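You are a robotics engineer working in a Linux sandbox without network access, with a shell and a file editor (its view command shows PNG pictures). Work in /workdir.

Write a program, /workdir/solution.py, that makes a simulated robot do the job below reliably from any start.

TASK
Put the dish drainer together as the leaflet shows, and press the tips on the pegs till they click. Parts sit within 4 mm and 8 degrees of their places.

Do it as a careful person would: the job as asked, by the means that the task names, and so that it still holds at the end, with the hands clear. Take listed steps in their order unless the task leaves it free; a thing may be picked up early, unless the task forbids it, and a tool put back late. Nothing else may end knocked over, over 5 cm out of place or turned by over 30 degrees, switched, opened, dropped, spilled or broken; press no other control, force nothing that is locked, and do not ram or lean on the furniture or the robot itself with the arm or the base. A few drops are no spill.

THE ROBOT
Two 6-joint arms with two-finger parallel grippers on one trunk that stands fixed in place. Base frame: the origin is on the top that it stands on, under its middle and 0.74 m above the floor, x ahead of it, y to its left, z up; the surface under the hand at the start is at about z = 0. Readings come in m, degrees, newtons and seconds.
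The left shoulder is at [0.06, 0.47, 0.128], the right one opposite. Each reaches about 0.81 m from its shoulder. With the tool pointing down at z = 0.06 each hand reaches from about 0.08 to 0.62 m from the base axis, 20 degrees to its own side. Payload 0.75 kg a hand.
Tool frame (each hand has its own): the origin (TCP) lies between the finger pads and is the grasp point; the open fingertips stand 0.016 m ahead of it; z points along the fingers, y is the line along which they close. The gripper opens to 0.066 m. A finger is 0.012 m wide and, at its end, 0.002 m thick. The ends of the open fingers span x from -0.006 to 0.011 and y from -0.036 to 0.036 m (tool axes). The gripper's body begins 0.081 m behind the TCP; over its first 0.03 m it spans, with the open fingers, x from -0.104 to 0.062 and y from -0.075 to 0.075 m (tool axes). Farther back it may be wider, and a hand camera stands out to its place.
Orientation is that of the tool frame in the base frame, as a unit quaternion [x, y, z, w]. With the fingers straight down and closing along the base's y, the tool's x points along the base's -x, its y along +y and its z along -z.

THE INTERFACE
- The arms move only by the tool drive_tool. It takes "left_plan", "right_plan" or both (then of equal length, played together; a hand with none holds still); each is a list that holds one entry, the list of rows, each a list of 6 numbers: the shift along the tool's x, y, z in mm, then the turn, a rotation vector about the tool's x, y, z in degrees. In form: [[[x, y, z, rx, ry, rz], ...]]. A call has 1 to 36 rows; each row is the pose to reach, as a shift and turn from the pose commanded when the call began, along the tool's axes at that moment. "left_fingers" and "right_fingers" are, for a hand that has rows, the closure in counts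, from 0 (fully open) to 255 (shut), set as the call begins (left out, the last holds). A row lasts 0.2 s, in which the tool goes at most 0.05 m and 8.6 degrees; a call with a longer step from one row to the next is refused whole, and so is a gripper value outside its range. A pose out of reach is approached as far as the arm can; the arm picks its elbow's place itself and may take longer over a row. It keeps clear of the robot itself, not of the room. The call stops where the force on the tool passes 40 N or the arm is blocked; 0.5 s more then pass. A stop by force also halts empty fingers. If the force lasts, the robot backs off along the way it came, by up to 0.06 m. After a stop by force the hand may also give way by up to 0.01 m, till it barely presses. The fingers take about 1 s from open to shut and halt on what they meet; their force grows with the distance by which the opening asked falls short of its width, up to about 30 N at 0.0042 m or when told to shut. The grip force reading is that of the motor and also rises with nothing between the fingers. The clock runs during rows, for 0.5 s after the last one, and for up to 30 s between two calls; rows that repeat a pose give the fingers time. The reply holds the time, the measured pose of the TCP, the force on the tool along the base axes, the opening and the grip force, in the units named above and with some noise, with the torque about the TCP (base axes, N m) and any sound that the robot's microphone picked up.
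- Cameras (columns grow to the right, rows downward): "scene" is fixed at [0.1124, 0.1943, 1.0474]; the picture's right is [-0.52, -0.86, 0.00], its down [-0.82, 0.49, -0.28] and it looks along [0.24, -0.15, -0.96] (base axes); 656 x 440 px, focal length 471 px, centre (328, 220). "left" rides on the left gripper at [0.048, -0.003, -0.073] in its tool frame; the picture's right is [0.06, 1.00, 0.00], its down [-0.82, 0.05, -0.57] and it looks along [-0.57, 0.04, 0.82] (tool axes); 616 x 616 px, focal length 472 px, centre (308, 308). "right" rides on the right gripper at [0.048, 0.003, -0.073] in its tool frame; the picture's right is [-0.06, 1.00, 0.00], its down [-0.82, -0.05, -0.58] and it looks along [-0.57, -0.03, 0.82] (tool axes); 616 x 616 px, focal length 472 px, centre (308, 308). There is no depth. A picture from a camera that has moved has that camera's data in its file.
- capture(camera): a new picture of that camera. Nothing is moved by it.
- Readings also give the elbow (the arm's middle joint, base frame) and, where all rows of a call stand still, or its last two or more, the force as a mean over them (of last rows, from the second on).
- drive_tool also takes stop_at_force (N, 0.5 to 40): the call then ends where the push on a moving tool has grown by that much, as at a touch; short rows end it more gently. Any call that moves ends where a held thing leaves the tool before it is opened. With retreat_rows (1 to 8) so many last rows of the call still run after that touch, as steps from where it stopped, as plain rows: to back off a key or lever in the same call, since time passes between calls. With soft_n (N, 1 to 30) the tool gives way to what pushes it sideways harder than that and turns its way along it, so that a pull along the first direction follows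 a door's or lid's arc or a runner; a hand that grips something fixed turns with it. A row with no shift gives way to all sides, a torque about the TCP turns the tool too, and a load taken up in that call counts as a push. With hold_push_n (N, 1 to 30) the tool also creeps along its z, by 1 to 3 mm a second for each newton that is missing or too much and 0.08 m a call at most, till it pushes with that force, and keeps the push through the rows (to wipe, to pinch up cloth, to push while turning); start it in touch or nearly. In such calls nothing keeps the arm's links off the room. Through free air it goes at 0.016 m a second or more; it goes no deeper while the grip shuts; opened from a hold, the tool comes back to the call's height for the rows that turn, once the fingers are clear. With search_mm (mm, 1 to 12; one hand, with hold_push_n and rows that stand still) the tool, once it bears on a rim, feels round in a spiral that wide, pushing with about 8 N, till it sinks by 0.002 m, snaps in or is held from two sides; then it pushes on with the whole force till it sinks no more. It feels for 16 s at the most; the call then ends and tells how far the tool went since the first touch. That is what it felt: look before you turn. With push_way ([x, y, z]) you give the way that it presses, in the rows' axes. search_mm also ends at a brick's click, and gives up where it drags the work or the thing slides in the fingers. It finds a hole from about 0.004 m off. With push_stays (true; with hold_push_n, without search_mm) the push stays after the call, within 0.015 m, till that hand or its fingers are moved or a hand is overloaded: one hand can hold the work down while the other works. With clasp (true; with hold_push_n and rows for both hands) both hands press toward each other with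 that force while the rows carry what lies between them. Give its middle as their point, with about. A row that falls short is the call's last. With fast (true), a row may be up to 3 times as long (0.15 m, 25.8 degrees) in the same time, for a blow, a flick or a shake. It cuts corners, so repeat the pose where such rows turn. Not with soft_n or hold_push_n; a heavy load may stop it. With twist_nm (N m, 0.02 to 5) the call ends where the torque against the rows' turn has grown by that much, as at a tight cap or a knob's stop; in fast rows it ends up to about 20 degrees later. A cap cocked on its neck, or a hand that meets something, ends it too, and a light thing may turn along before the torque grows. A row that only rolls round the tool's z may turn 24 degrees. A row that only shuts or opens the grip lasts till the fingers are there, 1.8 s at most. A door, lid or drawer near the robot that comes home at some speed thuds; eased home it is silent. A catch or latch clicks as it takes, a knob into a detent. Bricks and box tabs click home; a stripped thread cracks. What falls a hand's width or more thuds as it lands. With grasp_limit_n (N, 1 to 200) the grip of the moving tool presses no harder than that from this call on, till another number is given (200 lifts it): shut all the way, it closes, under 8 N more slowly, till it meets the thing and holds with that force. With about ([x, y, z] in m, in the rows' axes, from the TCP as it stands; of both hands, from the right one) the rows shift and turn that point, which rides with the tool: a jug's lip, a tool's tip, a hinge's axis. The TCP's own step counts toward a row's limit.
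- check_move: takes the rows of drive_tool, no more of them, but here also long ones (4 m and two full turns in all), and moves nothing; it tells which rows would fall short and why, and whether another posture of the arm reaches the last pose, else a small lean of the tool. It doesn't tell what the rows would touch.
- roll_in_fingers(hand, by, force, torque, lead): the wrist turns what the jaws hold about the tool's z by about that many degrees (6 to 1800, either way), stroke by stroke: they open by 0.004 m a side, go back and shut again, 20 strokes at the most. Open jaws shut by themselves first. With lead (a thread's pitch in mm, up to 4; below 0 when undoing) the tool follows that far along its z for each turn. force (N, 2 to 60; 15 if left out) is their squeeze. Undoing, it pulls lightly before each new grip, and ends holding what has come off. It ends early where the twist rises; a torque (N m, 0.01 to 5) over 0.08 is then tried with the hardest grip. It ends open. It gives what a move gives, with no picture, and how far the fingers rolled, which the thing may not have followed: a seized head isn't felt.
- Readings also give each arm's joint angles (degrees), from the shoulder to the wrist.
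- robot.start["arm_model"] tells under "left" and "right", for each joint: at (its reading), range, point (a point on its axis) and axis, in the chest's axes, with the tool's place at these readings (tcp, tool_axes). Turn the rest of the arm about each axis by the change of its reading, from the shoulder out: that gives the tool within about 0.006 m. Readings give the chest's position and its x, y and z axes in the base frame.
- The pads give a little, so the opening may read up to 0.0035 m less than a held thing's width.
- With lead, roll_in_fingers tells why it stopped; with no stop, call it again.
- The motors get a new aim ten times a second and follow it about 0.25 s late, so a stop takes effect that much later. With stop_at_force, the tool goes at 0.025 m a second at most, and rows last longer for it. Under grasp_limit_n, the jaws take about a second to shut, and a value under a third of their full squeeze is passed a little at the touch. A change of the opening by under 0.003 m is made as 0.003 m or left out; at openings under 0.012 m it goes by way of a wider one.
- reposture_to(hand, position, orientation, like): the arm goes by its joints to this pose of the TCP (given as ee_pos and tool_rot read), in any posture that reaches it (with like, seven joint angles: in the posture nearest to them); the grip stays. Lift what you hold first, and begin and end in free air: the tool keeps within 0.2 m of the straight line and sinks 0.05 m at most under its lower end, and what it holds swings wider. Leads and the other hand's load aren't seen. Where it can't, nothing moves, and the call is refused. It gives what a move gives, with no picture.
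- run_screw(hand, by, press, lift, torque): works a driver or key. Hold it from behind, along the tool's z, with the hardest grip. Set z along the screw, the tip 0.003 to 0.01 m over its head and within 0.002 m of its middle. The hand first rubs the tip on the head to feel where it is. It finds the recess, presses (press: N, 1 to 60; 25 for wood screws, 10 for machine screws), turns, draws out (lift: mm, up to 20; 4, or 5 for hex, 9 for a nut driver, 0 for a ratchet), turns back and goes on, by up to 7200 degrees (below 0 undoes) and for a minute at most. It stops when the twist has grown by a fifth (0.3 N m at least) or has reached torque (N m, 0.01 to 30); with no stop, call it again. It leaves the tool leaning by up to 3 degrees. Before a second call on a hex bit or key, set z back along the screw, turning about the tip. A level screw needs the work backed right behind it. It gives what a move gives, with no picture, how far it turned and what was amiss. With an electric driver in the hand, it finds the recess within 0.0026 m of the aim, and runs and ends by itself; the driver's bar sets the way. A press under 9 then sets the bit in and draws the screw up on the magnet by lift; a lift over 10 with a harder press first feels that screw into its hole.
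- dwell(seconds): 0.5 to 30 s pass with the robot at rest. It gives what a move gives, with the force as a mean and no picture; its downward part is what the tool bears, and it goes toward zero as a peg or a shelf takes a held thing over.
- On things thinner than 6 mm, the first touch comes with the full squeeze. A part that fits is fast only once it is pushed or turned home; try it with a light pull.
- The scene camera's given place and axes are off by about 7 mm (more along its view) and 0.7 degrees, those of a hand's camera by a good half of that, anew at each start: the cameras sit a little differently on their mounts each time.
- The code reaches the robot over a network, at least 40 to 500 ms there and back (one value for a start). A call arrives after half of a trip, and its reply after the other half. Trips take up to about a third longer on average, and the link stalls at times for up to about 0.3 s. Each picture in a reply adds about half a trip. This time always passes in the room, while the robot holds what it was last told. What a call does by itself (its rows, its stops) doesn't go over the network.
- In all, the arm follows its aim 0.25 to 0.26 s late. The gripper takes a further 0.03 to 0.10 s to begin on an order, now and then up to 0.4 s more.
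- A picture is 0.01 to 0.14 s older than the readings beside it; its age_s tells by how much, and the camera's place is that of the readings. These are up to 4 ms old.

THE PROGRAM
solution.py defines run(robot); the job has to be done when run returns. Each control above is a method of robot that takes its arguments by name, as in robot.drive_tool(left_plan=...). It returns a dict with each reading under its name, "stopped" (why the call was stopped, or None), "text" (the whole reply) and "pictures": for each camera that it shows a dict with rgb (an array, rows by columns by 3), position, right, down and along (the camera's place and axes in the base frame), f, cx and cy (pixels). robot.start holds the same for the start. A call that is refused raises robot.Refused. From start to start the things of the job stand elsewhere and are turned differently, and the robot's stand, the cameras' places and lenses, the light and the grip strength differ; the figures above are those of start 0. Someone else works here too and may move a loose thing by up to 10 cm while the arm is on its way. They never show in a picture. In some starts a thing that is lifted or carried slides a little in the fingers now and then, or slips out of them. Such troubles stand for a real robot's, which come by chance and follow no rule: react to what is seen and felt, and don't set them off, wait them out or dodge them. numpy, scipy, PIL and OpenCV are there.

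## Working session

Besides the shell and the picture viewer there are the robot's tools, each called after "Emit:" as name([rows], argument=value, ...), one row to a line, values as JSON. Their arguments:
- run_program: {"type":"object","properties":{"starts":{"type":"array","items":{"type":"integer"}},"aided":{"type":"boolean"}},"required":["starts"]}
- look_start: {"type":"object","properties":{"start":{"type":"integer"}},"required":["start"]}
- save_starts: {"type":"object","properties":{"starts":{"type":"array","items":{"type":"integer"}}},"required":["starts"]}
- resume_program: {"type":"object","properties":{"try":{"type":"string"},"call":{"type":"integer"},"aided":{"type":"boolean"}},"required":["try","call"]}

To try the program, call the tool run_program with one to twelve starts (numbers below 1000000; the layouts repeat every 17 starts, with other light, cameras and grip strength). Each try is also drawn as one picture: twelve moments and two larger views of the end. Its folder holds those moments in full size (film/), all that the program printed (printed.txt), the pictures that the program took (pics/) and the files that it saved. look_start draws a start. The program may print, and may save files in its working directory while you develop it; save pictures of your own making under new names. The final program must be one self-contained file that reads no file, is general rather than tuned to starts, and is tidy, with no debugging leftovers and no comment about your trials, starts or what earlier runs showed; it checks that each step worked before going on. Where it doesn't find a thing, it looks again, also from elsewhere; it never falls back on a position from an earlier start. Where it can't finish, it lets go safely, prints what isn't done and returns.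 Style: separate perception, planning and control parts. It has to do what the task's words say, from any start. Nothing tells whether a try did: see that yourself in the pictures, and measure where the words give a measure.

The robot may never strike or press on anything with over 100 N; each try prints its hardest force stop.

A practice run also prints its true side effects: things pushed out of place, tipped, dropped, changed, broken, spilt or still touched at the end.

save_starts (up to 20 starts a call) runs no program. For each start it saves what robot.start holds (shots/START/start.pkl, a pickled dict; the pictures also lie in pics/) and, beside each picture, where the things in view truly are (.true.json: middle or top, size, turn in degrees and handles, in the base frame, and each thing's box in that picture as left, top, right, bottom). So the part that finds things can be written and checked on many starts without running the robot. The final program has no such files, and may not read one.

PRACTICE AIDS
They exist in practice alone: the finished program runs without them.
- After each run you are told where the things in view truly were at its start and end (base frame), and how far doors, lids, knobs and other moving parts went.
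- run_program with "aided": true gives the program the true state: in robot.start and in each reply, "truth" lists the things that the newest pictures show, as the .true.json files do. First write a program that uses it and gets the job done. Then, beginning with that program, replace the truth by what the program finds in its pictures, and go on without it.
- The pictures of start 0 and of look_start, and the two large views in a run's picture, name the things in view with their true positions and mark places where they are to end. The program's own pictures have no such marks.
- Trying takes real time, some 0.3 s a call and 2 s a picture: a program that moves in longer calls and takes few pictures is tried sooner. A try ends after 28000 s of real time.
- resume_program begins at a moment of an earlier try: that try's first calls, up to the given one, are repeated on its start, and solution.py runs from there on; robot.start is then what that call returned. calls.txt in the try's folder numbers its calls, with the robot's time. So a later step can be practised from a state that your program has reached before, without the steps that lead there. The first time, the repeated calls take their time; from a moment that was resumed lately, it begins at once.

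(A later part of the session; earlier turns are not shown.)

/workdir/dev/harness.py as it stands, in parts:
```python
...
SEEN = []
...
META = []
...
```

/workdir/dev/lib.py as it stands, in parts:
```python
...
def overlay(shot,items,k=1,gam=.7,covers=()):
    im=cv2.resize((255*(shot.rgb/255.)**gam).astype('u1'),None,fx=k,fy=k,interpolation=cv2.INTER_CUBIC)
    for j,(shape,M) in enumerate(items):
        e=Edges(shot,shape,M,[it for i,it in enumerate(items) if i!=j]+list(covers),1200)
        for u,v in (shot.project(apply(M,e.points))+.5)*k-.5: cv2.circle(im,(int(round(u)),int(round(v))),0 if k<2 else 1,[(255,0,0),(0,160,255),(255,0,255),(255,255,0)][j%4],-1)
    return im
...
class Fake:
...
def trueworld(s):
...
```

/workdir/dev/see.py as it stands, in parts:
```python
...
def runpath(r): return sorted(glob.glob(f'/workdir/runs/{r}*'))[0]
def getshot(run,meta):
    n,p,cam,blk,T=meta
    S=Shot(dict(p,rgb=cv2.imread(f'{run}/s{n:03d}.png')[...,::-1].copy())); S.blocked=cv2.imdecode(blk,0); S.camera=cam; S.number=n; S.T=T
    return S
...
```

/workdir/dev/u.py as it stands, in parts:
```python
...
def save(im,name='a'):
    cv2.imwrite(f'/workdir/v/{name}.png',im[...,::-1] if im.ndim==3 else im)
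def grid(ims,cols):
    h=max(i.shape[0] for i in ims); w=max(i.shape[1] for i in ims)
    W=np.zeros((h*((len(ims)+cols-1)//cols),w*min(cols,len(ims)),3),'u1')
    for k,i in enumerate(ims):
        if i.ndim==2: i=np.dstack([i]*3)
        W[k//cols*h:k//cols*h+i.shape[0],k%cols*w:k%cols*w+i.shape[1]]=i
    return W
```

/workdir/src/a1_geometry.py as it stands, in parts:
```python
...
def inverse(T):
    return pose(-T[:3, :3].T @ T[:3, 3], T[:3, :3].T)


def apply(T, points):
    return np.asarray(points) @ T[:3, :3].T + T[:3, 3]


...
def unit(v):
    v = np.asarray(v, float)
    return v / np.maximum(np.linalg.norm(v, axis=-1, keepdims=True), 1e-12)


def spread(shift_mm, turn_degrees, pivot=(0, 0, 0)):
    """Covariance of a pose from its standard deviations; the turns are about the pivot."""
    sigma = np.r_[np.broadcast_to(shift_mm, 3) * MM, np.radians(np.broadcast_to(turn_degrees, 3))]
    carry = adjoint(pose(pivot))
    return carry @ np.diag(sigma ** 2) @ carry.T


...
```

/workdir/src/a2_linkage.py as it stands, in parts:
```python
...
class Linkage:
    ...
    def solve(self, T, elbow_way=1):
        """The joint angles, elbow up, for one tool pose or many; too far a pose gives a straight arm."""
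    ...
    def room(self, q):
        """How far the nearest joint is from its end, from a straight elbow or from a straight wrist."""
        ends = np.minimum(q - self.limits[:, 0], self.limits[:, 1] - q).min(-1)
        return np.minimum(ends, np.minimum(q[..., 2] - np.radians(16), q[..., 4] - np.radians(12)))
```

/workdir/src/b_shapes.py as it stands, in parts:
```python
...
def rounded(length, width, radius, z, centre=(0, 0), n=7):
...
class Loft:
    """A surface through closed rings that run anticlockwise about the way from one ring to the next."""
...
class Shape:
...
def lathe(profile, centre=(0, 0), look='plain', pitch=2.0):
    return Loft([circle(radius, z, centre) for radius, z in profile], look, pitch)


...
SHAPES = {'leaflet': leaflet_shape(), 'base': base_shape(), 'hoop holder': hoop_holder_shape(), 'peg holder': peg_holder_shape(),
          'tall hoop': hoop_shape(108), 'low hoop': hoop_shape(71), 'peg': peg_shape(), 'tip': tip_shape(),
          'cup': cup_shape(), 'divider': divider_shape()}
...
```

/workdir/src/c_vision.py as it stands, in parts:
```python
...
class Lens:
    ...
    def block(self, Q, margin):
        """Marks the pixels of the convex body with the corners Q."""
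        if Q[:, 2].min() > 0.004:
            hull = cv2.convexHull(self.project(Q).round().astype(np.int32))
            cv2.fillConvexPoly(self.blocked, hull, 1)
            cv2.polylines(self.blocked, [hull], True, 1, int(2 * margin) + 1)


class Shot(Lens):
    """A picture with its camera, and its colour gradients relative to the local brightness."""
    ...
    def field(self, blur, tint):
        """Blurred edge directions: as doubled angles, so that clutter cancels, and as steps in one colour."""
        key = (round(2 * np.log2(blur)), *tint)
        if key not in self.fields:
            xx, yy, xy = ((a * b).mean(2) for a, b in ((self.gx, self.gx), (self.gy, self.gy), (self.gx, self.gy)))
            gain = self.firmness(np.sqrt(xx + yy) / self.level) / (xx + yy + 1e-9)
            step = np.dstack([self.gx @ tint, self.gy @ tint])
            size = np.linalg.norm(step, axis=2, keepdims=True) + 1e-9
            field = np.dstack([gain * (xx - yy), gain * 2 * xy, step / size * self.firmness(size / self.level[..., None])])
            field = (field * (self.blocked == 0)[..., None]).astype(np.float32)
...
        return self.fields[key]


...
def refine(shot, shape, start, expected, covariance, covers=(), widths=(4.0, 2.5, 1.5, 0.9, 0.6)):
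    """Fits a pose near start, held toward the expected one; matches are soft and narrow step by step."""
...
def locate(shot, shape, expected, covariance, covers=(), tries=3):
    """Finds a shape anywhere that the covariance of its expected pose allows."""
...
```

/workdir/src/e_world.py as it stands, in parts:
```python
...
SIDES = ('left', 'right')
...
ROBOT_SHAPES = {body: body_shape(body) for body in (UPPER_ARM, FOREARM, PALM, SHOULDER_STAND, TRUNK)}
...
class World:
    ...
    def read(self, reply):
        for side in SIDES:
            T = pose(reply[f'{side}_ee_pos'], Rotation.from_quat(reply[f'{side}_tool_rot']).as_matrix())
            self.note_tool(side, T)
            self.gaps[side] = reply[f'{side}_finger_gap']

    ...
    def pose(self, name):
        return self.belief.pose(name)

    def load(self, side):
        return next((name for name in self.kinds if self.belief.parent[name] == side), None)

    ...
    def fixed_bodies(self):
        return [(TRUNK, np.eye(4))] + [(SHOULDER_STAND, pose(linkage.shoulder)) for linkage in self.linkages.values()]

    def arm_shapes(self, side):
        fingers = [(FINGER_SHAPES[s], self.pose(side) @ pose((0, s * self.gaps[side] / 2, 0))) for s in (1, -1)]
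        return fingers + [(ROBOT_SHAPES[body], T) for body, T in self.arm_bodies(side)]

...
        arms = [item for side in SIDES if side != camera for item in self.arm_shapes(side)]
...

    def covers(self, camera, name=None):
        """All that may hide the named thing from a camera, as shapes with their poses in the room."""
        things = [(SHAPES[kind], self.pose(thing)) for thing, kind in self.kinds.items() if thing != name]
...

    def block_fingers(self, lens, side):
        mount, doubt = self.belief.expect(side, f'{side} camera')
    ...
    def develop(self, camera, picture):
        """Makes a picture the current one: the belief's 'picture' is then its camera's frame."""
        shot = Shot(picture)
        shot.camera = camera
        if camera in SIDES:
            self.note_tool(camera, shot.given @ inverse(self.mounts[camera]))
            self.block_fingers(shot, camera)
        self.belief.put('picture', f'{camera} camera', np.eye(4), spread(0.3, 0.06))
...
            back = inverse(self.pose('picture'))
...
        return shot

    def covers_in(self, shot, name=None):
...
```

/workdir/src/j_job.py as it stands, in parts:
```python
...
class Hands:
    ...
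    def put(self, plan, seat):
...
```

```bash
cd /workdir; python - <<'E'
p='src/c_vision.py'; s=open(p).read()
s=s.replace('''            self.fields[key] = cv2.GaussianBlur(field, (0, 0), blur) * max(1.0, blur / 1.8)
''','''            field = (cv2.GaussianBlur(field, (0, 0), blur) - cv2.blur(field, (int(3 * blur) * 2 + 1,) * 2)) * max(1.6, blur)
            self.fields[key] = field / np.maximum(np.linalg.norm(field, axis=2, keepdims=True) / 1.3, 1)
''')
open(p,'w').write(s)
p='src/e_world.py'; s=open(p).read()
s=s.replace('''        self.belief.put('picture', f'{camera} camera', np.eye(4), spread(0.3, 0.06))
        return shot
''','''        self.belief.put('picture', f'{camera} camera', np.eye(4), spread(0.3, 0.06))
        if camera not in SIDES:
            back = inverse(self.pose('picture'))
            for shape, T in self.robot_shapes(camera):
                for loft in shape.lofts:
                    shot.block(apply(back @ T, loft.vertices), 5)
        return shot
''')
s=s.replace('''    def covers(self, camera, name=None):
        """All that may hide the named thing from a camera, as shapes with their poses in the room."""
        things = [(SHAPES[kind], self.pose(thing)) for thing, kind in self.kinds.items() if thing != name]
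        arms = [item for side in SIDES if side != camera for item in self.arm_shapes(side)]
        return things + arms + [(ROBOT_SHAPES[body], T) for body, T in self.fixed_bodies()]
''','''    def robot_shapes(self, camera):
        arms = [item for side in SIDES if side != camera for item in self.arm_shapes(side)]
        return arms + [(ROBOT_SHAPES[body], T) for body, T in self.fixed_bodies()]

    def covers(self, camera, name=None):
        """All that may hide the named thing from a camera, as shapes with their poses in the room."""
        things = [(SHAPES[kind], self.pose(thing)) for thing, kind in self.kinds.items() if thing != name]
        return things + self.robot_shapes(camera)
''')
open(p,'w').write(s)
E
cd dev; python s1.py 0 1 3 6 9; python - <<'E'
from lib import *
ims=[]
for s in (0,3,6,15):
    T=trueworld(s); st=Fake(s).start; shot=T.develop('scene',st['pictures']['scene']); b=shot.blocked.copy(); shot.blocked[:]=0
    im=overlay(shot,[(SHAPES['leaflet'],inverse(T.pose('picture'))@T.pose('leaflet'))]); im[b>0]=im[b>0]//2+np.array([0,60,0],'u1'); ims.append(im)
save(grid(ims,2))
E
```

```text
0 scene leaflet     0.7 0.1 0.68/0.29/442 0.61/0.32/630 0.56/0.40/653 0.52/0.39/1044 0.52/0.43/435 0.51/0.18/472
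0 scene base        1.2 0.2 0.16/0.15/2487 0.16/0.09/2457 0.16/0.28/2266 0.16/0.16/2508 0.15/0.20/2177 0.15/0.19/1980
0 scene hoop holder 0.6 0.2 *0.27/0.53/837 0.22/0.43/670 0.20/0.19/900 0.18/0.35/905 0.18/0.17/765 0.16/0.15/742
0 scene peg holder  0.7 0.1 *0.24/0.50/547 0.24/0.27/665 0.23/0.32/550 0.22/0.20/767 0.22/0.21/727 0.21/0.18/770
0 scene cup         0.6 0.1 0.28/0.26/410 0.26/0.31/327 0.25/0.25/412 *0.24/0.50/357 0.21/0.29/377 0.21/0.29/395
0 scene tip         0.2 0.0 *0.67/0.59/52 *0.50/0.56/45 *0.48/0.52/47 0.33/0.26/52 0.31/0.23/55 0.31/0.31/50
1 scene leaflet     0.7 0.1 0.72/0.24/421 0.66/0.24/340 0.61/0.28/441 0.55/0.25/372 0.53/0.46/358 0.50/0.29/433
1 scene base        1.2 0.2 *0.25/0.59/2110 0.20/0.40/1940 0.16/0.16/2391 0.16/0.09/2653 0.16/0.10/2810 0.15/0.10/2645
1 scene hoop holder 0.6 0.2 *0.23/0.53/777 0.15/0.33/885 0.15/0.17/657 0.13/0.17/600 0.13/0.31/480 0.13/0.20/735
1 scene peg holder  0.7 0.1 *0.26/0.49/692 0.19/0.37/697 0.19/0.14/732 0.17/0.08/417 0.16/0.15/637 0.16/0.23/655
1 scene cup         0.6 0.1 0.23/0.26/417 *0.23/0.38/442 0.22/0.32/212 0.22/0.25/410 0.21/0.25/377 0.21/0.26/430
1 scene tip         0.2 0.0 *0.40/0.43/47 *0.39/0.42/47 0.36/0.25/55 0.32/0.24/55 0.31/0.29/47 0.30/0.25/55
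3 scene leaflet     0.5 0.1 0.51/0.28/566 0.49/0.28/495 0.44/0.25/282 0.44/0.38/229 0.44/0.29/555 0.43/0.36/539
3 scene base        0.7 0.2 *0.22/0.59/1905 0.20/0.44/1910 0.15/0.29/1677 0.14/0.30/915 0.13/0.27/860 0.13/0.34/1595
3 scene hoop holder 0.4 0.2 0.11/0.17/490 0.10/0.24/625 0.09/0.10/465 0.09/0.19/632 0.09/0.16/592 0.09/0.19/600
3 scene peg holder  0.4 0.1 0.15/0.06/470 0.13/0.12/420 0.13/0.15/520 0.13/0.16/292 0.13/0.11/395 0.12/0.11/537
3 scene cup         0.4 0.1 0.25/0.27/190 0.19/0.18/230 0.19/0.31/172 0.18/0.23/195 0.18/0.27/222 0.17/0.18/232
3 scene tip         0.1 0.0 *0.38/0.45/40 *0.35/0.47/37 0.21/0.26/35 0.20/0.34/35 0.19/0.33/35 0.17/0.26/35
6 scene leaflet     0.8 0.2 *0.57/0.45/2839 0.51/0.11/701 0.46/0.12/606 0.44/0.29/3986 0.44/0.11/1336 0.43/0.27/539
6 scene base        0.9 0.2 0.21/0.11/2216 0.16/0.06/2844 0.16/0.14/2387 0.16/0.09/2724 0.15/0.08/2648 0.15/0.04/3430
6 scene hoop holder 0.5 0.2 0.16/0.05/1115 *0.16/0.45/680 0.16/0.08/1177 0.15/0.20/940 0.14/0.06/940 0.14/0.06/1030
6 scene peg holder  0.5 0.1 *0.23/0.44/1000 0.21/0.13/800 0.20/0.17/700 0.19/0.09/1127 0.19/0.11/695 0.19/0.09/1000
6 scene cup         0.5 0.1 *0.44/0.54/655 0.31/0.20/645 *0.27/0.54/655 0.25/0.24/613 0.24/0.18/547 0.24/0.19/504
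6 scene tip         0.1 0.1 *0.50/0.50/55 *0.49/0.49/62 0.36/0.28/70 0.31/0.32/67 0.29/0.24/67 *0.25/0.09/62
9 scene leaflet     0.6 0.1 0.74/0.60/957 0.64/0.54/449 0.57/0.54/757 0.55/0.49/1014 0.47/0.27/1021 0.45/0.35/741
9 scene base        0.9 0.2 *0.20/0.62/1705 0.18/0.18/2177 0.17/0.39/1732 0.15/0.21/2457 0.14/0.15/2185 0.13/0.17/1887
9 scene hoop holder 0.4 0.2 0.17/0.19/787 0.14/0.18/750 0.14/0.14/792 0.13/0.28/787 0.13/0.14/787 0.12/0.14/752
9 scene peg holder  0.6 0.1 *0.25/0.49/620 0.18/0.19/625 0.17/0.29/645 0.16/0.38/630 0.16/0.23/677 0.16/0.12/690
9 scene cup         0.5 0.1 0.20/0.33/335 0.19/0.30/320 0.18/0.20/392 0.17/0.31/320 0.16/0.23/412 0.15/0.20/300
9 scene tip         0.1 0.0 *0.47/0.47/45 *0.43/0.40/45 *0.42/0.46/45 0.30/0.12/55 0.29/0.47/42 0.29/0.32/37
```

View /workdir/v/a.png

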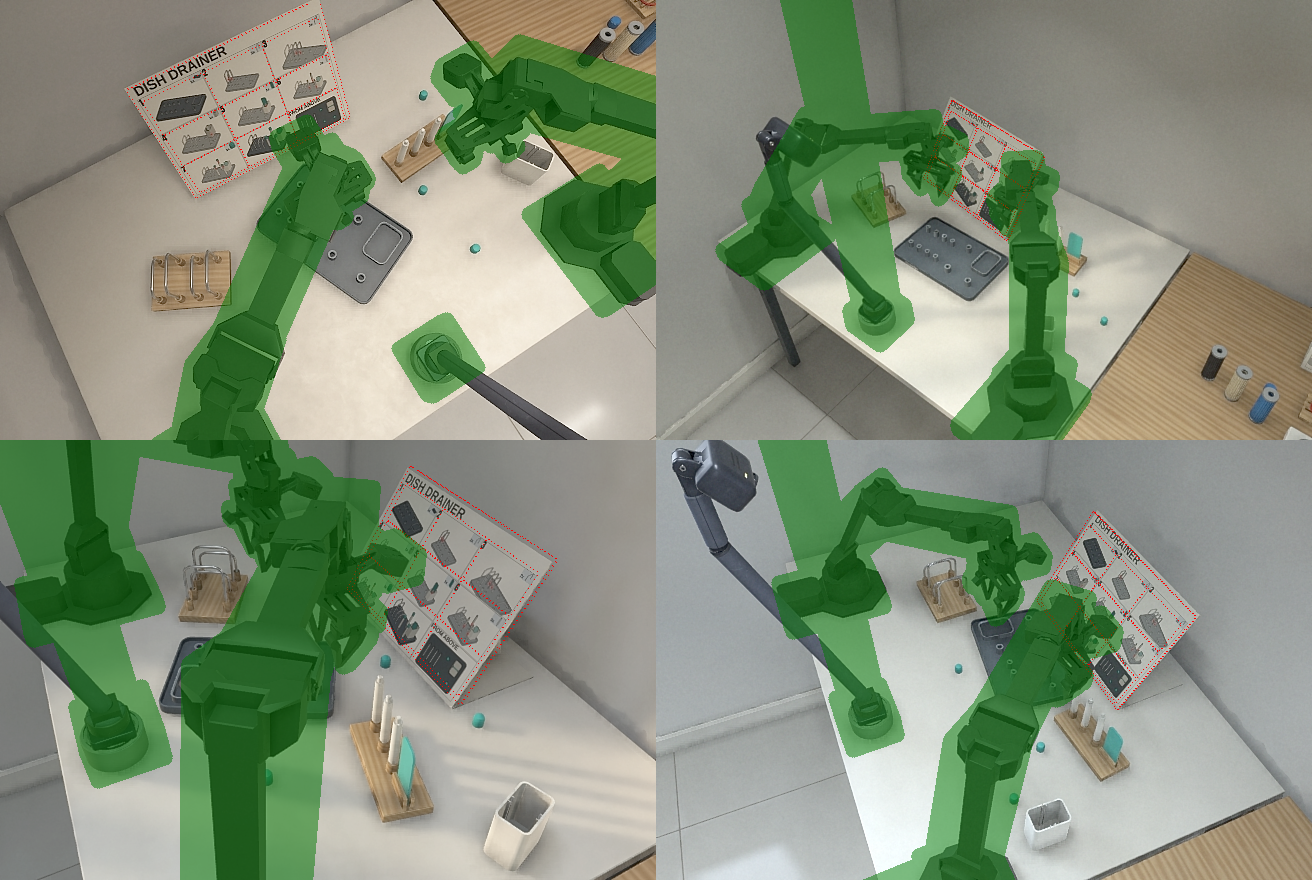

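```bash
cd /workdir/dev; python - <<'E'
from lib import *
def ray(s,uv):
    S=Shot(Fake(s).start['pictures']['scene']); return S.given[:3,3], unit(S.given[:3,:3]@S.ray(uv))
def tri(obs):
    A=np.zeros((3,3)); b=np.zeros(3)
    for s,uv in obs:
        o,d=ray(s,uv); P=np.eye(3)-np.outer(d,d); A+=P; b+=P@o
    x=np.linalg.solve(A,b); return x,[np.linalg.norm(np.cross(x-ray(s,uv)[0],ray(s,uv)[1])).round(3) for s,uv in obs]
print('knee',tri([(3,(127,207)),(15,(62,110))])); print('head',tri([(3,(130,140)),(15,(66,35)),(9,(595,160))])); print('foot',tri([(3,(220,305)),(15,(213,265)),(9,(438,250))]))
for s in range(17):
    w=World(Fake(s)); print(s,w.linkages['left'].shoulder,w.linkages['right'].shoulder,w.linkages['left'].first_tool[:3,3],w.linkages['right'].first_tool[:3,3], Fake(s).start['pictures']['scene']['position'])
def onz(s,uv,z): o,d=ray(s,uv); return o+d*(z-o[2])/d[2]
print('table corners',onz(3,(534,252),0),onz(3,(400,430),0)[:2],onz(15,(627,355),0),onz(15,(390,62),0),onz(15,(131,124),0),onz(0,(5,213),0),onz(0,(435,0),0))
print('wall foot',onz(15,(0,265),-.74),onz(15,(160,215),-.74),onz(3,(30,405),-.74),onz(3,(120,345),-.74))
print('corner',tri([(3,(245,60)),(15,(390,30))]))
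E
```

```text
knee (array([-0.1567,  0.0326,  0.541 ]), [np.float64(0.004), np.float64(0.004)])
head (array([-0.1196,  0.0124,  0.6875]), [np.float64(0.004), np.float64(0.015), np.float64(0.014)])
foot (array([-0.0075, -0.0028,  0.0813]), [np.float64(0.005), np.float64(0.02), np.float64(0.025)])
0 [0.0601 0.4701 0.128 ] [ 0.0599 -0.4699  0.128 ] [0.3468 0.0613 0.2114] [ 0.285  -0.2093  0.2916] [0.1124 0.1943 1.0474]
1 [0.06   0.47   0.1278] [ 0.0598 -0.47    0.1278] [0.3442 0.0793 0.2427] [ 0.3972 -0.2751  0.2136] [0.1141 0.1892 1.0687]
2 [0.0602 0.47   0.1278] [ 0.06   -0.47    0.1278] [0.3247 0.1379 0.2124] [ 0.3583 -0.2141  0.2133] [0.1317 0.2478 1.0753]
3 [0.0601 0.47   0.1279] [ 0.0599 -0.47    0.1279] [0.34   0.093  0.2109] [ 0.3602 -0.21    0.2125] [-0.6241 -0.8509  1.3776]
4 [0.0601 0.47   0.1279] [ 0.0599 -0.47    0.1279] [0.3405 0.0906 0.2117] [ 0.4287 -0.3373  0.2138] [-0.1571 -0.132   1.3215]
5 [0.0602 0.4698 0.1281] [ 0.06   -0.4702  0.1281] [0.2867 0.0161 0.2113] [ 0.4296 -0.3764  0.2374] [-0.4269 -0.4859  0.7609]
6 [0.0599 0.4699 0.128 ] [ 0.0597 -0.4701  0.128 ] [0.3227 0.1416 0.2127] [ 0.3193 -0.1485  0.2137] [ 0.0137 -0.7318  0.747 ]
7 [0.06   0.47   0.1281] [ 0.0598 -0.47    0.1281] [0.274  0.0917 0.2736] [ 0.3416 -0.2401  0.2463] [0.0864 0.0677 1.0823]
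8 [0.0601 0.47   0.1281] [ 0.0599 -0.47    0.1281] [0.3454 0.0708 0.2105] [ 0.3018 -0.1841  0.2749] [ 0.04   -0.2419  1.0393]
9 [0.0601 0.47   0.1281] [ 0.0599 -0.47    0.1281] [0.3517 0.0258 0.2154] [ 0.3452 -0.2354  0.2445] [-0.0457  0.4434  1.3401]
10 [0.0601 0.47   0.128 ] [ 0.0599 -0.47    0.128 ] [0.3439 0.0771 0.2348] [ 0.3541 -0.2751  0.2509] [-0.021   0.1682  1.0332]
11 [0.0601 0.4701 0.1281] [ 0.0599 -0.4699  0.1281] [0.3225 0.1444 0.2134] [ 0.3702 -0.1921  0.2131] [-0.0819 -0.0055  0.6527]
12 [0.0602 0.4702 0.128 ] [ 0.06   -0.4698  0.128 ] [0.3484 0.0519 0.2117] [ 0.2712 -0.7662  0.2537] [ 0.0252 -0.1021  1.2332]
13 [0.0601 0.4699 0.1279] [ 0.0599 -0.4701  0.1279] [0.3451 0.071  0.2337] [ 0.2836 -0.2124  0.3192] [-0.0935 -0.1344  1.0556]
14 [0.0601 0.4698 0.128 ] [ 0.0601 -0.4702  0.128 ] [0.3436 0.0788 0.212 ] [ 0.3501 -0.2282  0.2378] [-0.1315 -0.1729  1.392 ]
15 [0.0602 0.4699 0.128 ] [ 0.06   -0.4701  0.128 ] [0.3469 0.0629 0.2119] [ 0.3662 -0.1987  0.2134] [-0.0471 -0.8091  1.1304]
16 [0.0599 0.47   0.128 ] [ 0.0597 -0.47    0.128 ] [0.3168 0.1565 0.2668] [ 0.309  -0.1716  0.2659] [-0.0268 -0.9086  1.0463]
table corners [ 0.7837 -0.5716  0.    ] [ 0.0341 -0.5615] [ 0.7777 -0.5294  0.    ] [0.8048 0.649  0.    ] [-0.0701  0.6672  0.    ] [0.7777 0.6696 0.    ] [ 0.7555 -0.5295  0.    ]
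wall foot [-0.7344  0.9583 -0.74  ] [-0.0814  0.9717 -0.74  ] [-0.3954  0.7685 -0.74  ] [-0.0102  0.7164 -0.74  ]
corner (array([0.7388, 0.5648, 0.2396]), [np.float64(0.048), np.float64(0.048)])
```

```bash
cd /workdir/dev; python see.py 009 85 86 89 90 103 104 105 87 -c tip -w 330 -cols 4 -n; cp ../v/a.png ../v/b.png; python see.py 009 85 86 89 90 103 104 105 87 -c tip -w 330 -cols 4; python -c "
from u import *
save(np.vstack([cv2.imread('/workdir/v/b.png'),cv2.imread('/workdir/v/a.png')])[...,::-1])"
```

```text
(no output)
```

View /workdir/v/a.png

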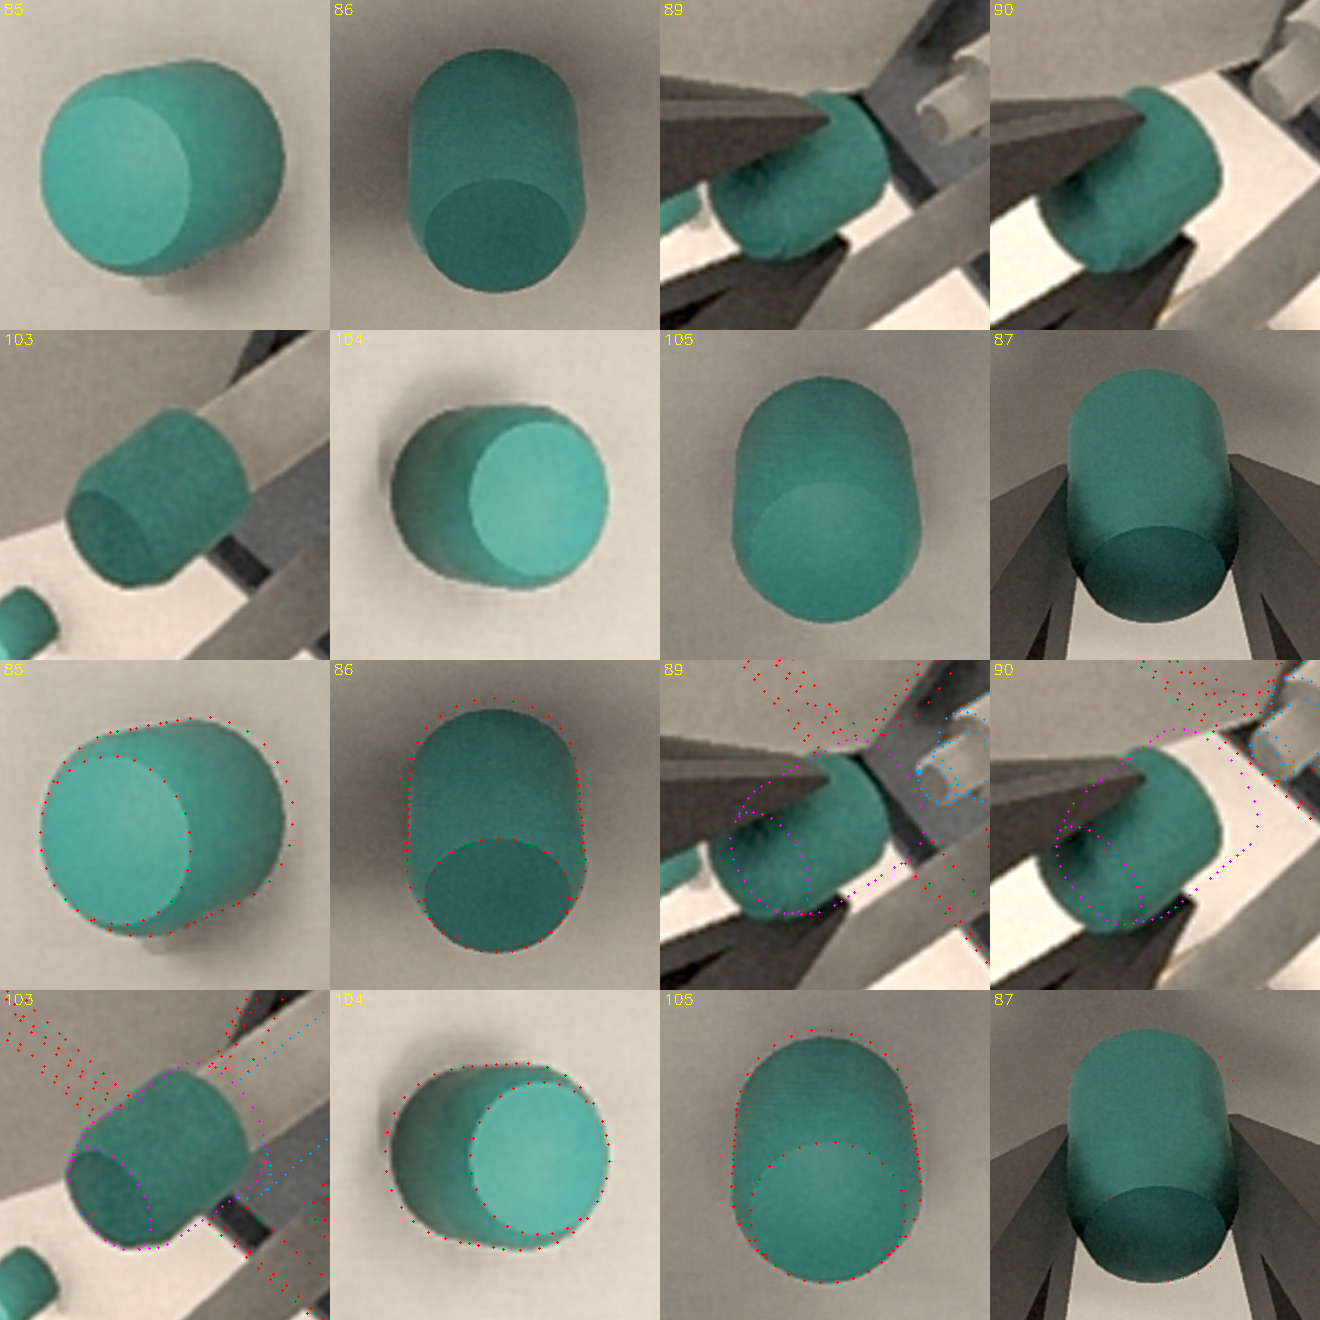

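```bash
cd /workdir/dev; cat > m9.py <<'E'
from see import *
run=runpath('009'); META,SEEN=pickle.load(open(run+'/seen.pkl','rb')); MM_={m[0]:m for m in META}
def views(kind,nums,cov):
    out=[]
    for n in nums:
        s=[x for x in SEEN if x[0]==n and x[1]==kind][-1]; out.append((getshot(run,MM_[n]),s[4],cov))
    return out
def fit(make,p0,V,steps=(.8,.4,.2)):
    p=np.array(p0,float); V=[[a,b,c] for a,b,c in V]
    def sc(p,keep=False):
        sh=make(*p); t=[]
        for v in V:
            m=locate(v[0],sh,v[1],v[2]) if keep else refine(v[0],sh,v[1],v[1],v[2],widths=(2.5,1.5,.9,.6)); t.append(m.score)
            if keep and m.score>.3: v[1]=m.M
        return np.array(t)
    print(p,sc(p,True))
    for st in steps:
        for rep in range(2):
            for i in range(len(p)):
                c=[p+np.eye(len(p))[i]*d*st for d in (0,-1,1,-2,2)]; p=c[int(np.argmax([sc(x).sum() for x in c]))]
        print(p,sc(p,True))
if __name__=='__main__':
  V=views('tip',[85,86,104,105],spread((2,2,.3),(.1,.1,.01)))+views('tip',[87,89,90,103,106,108,109],spread(3,(3,3,.01)))
  fit(lambda r,rt,zt,h,cb,cz: Shape(lathe([(0,10),(4.3,10),(4.3,0),(r-cb,0),(r,max(cz,.05)),(r,zt),(rt,h),(0,h)],look='teal',pitch=1.5)),[9.8,8,17.5,22,1,1],V)
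  def div(w,h,rt,rb,t):
    face=np.vstack([rounded(w,h,rt,0)[:14],rounded(w,h,max(rb,.2),0)[14:]])
    return Shape(Loft([np.c_[k*face[:,0],np.full(len(face),y),k*face[:,1]+h/2] for k,y in ((0,t),(1,t),(1,-t),(0,-t))],'teal'))
  fit(div,[44.5,112,11,3,2],views('divider',[53,54,55,56,57,58],spread(1.5,1.5)))
E
python m9.py; python see.py 009 57 58 59 50 -c divider -w 440 -cols 3 -n
```

```text
[ 9.8  8.  17.5 22.   1.   1. ] [0.7502 0.5666 0.7835 0.628  0.4943 0.4252 0.3812 0.4749 0.4271 0.2774 0.2738]
[ 9.8  8.  17.5 22.   2.6  1.8] [0.8077 0.6695 0.8115 0.6722 0.4626 0.4435 0.4208 0.6291 0.4251 0.311  0.3415]
[ 9.8  8.  17.5 21.6  2.6  1.8] [0.8085 0.6527 0.8115 0.667  0.4564 0.4534 0.4898 0.6733 0.4361 0.3233 0.3646]
[ 9.8  8.  17.5 21.6  2.6  1.8] [0.8085 0.6804 0.8115 0.6865 0.4814 0.4691 0.4836 0.676  0.4407 0.3321 0.3728]
[ 44.5 112.   11.    3.    2. ] [0.7633 0.8275 0.826  0.5499 0.494  0.4987]
[ 44.5 112.   11.8   4.6   2. ] [0.7609 0.8378 0.8268 0.5977 0.508  0.5017]
[ 44.9 111.6  11.8   3.8   2. ] [0.7641 0.8432 0.8215 0.6701 0.5078 0.5031]
[ 44.7 111.   11.6   3.8   2. ] [0.7018 0.842  0.826  0.6874 0.5097 0.5032]
```

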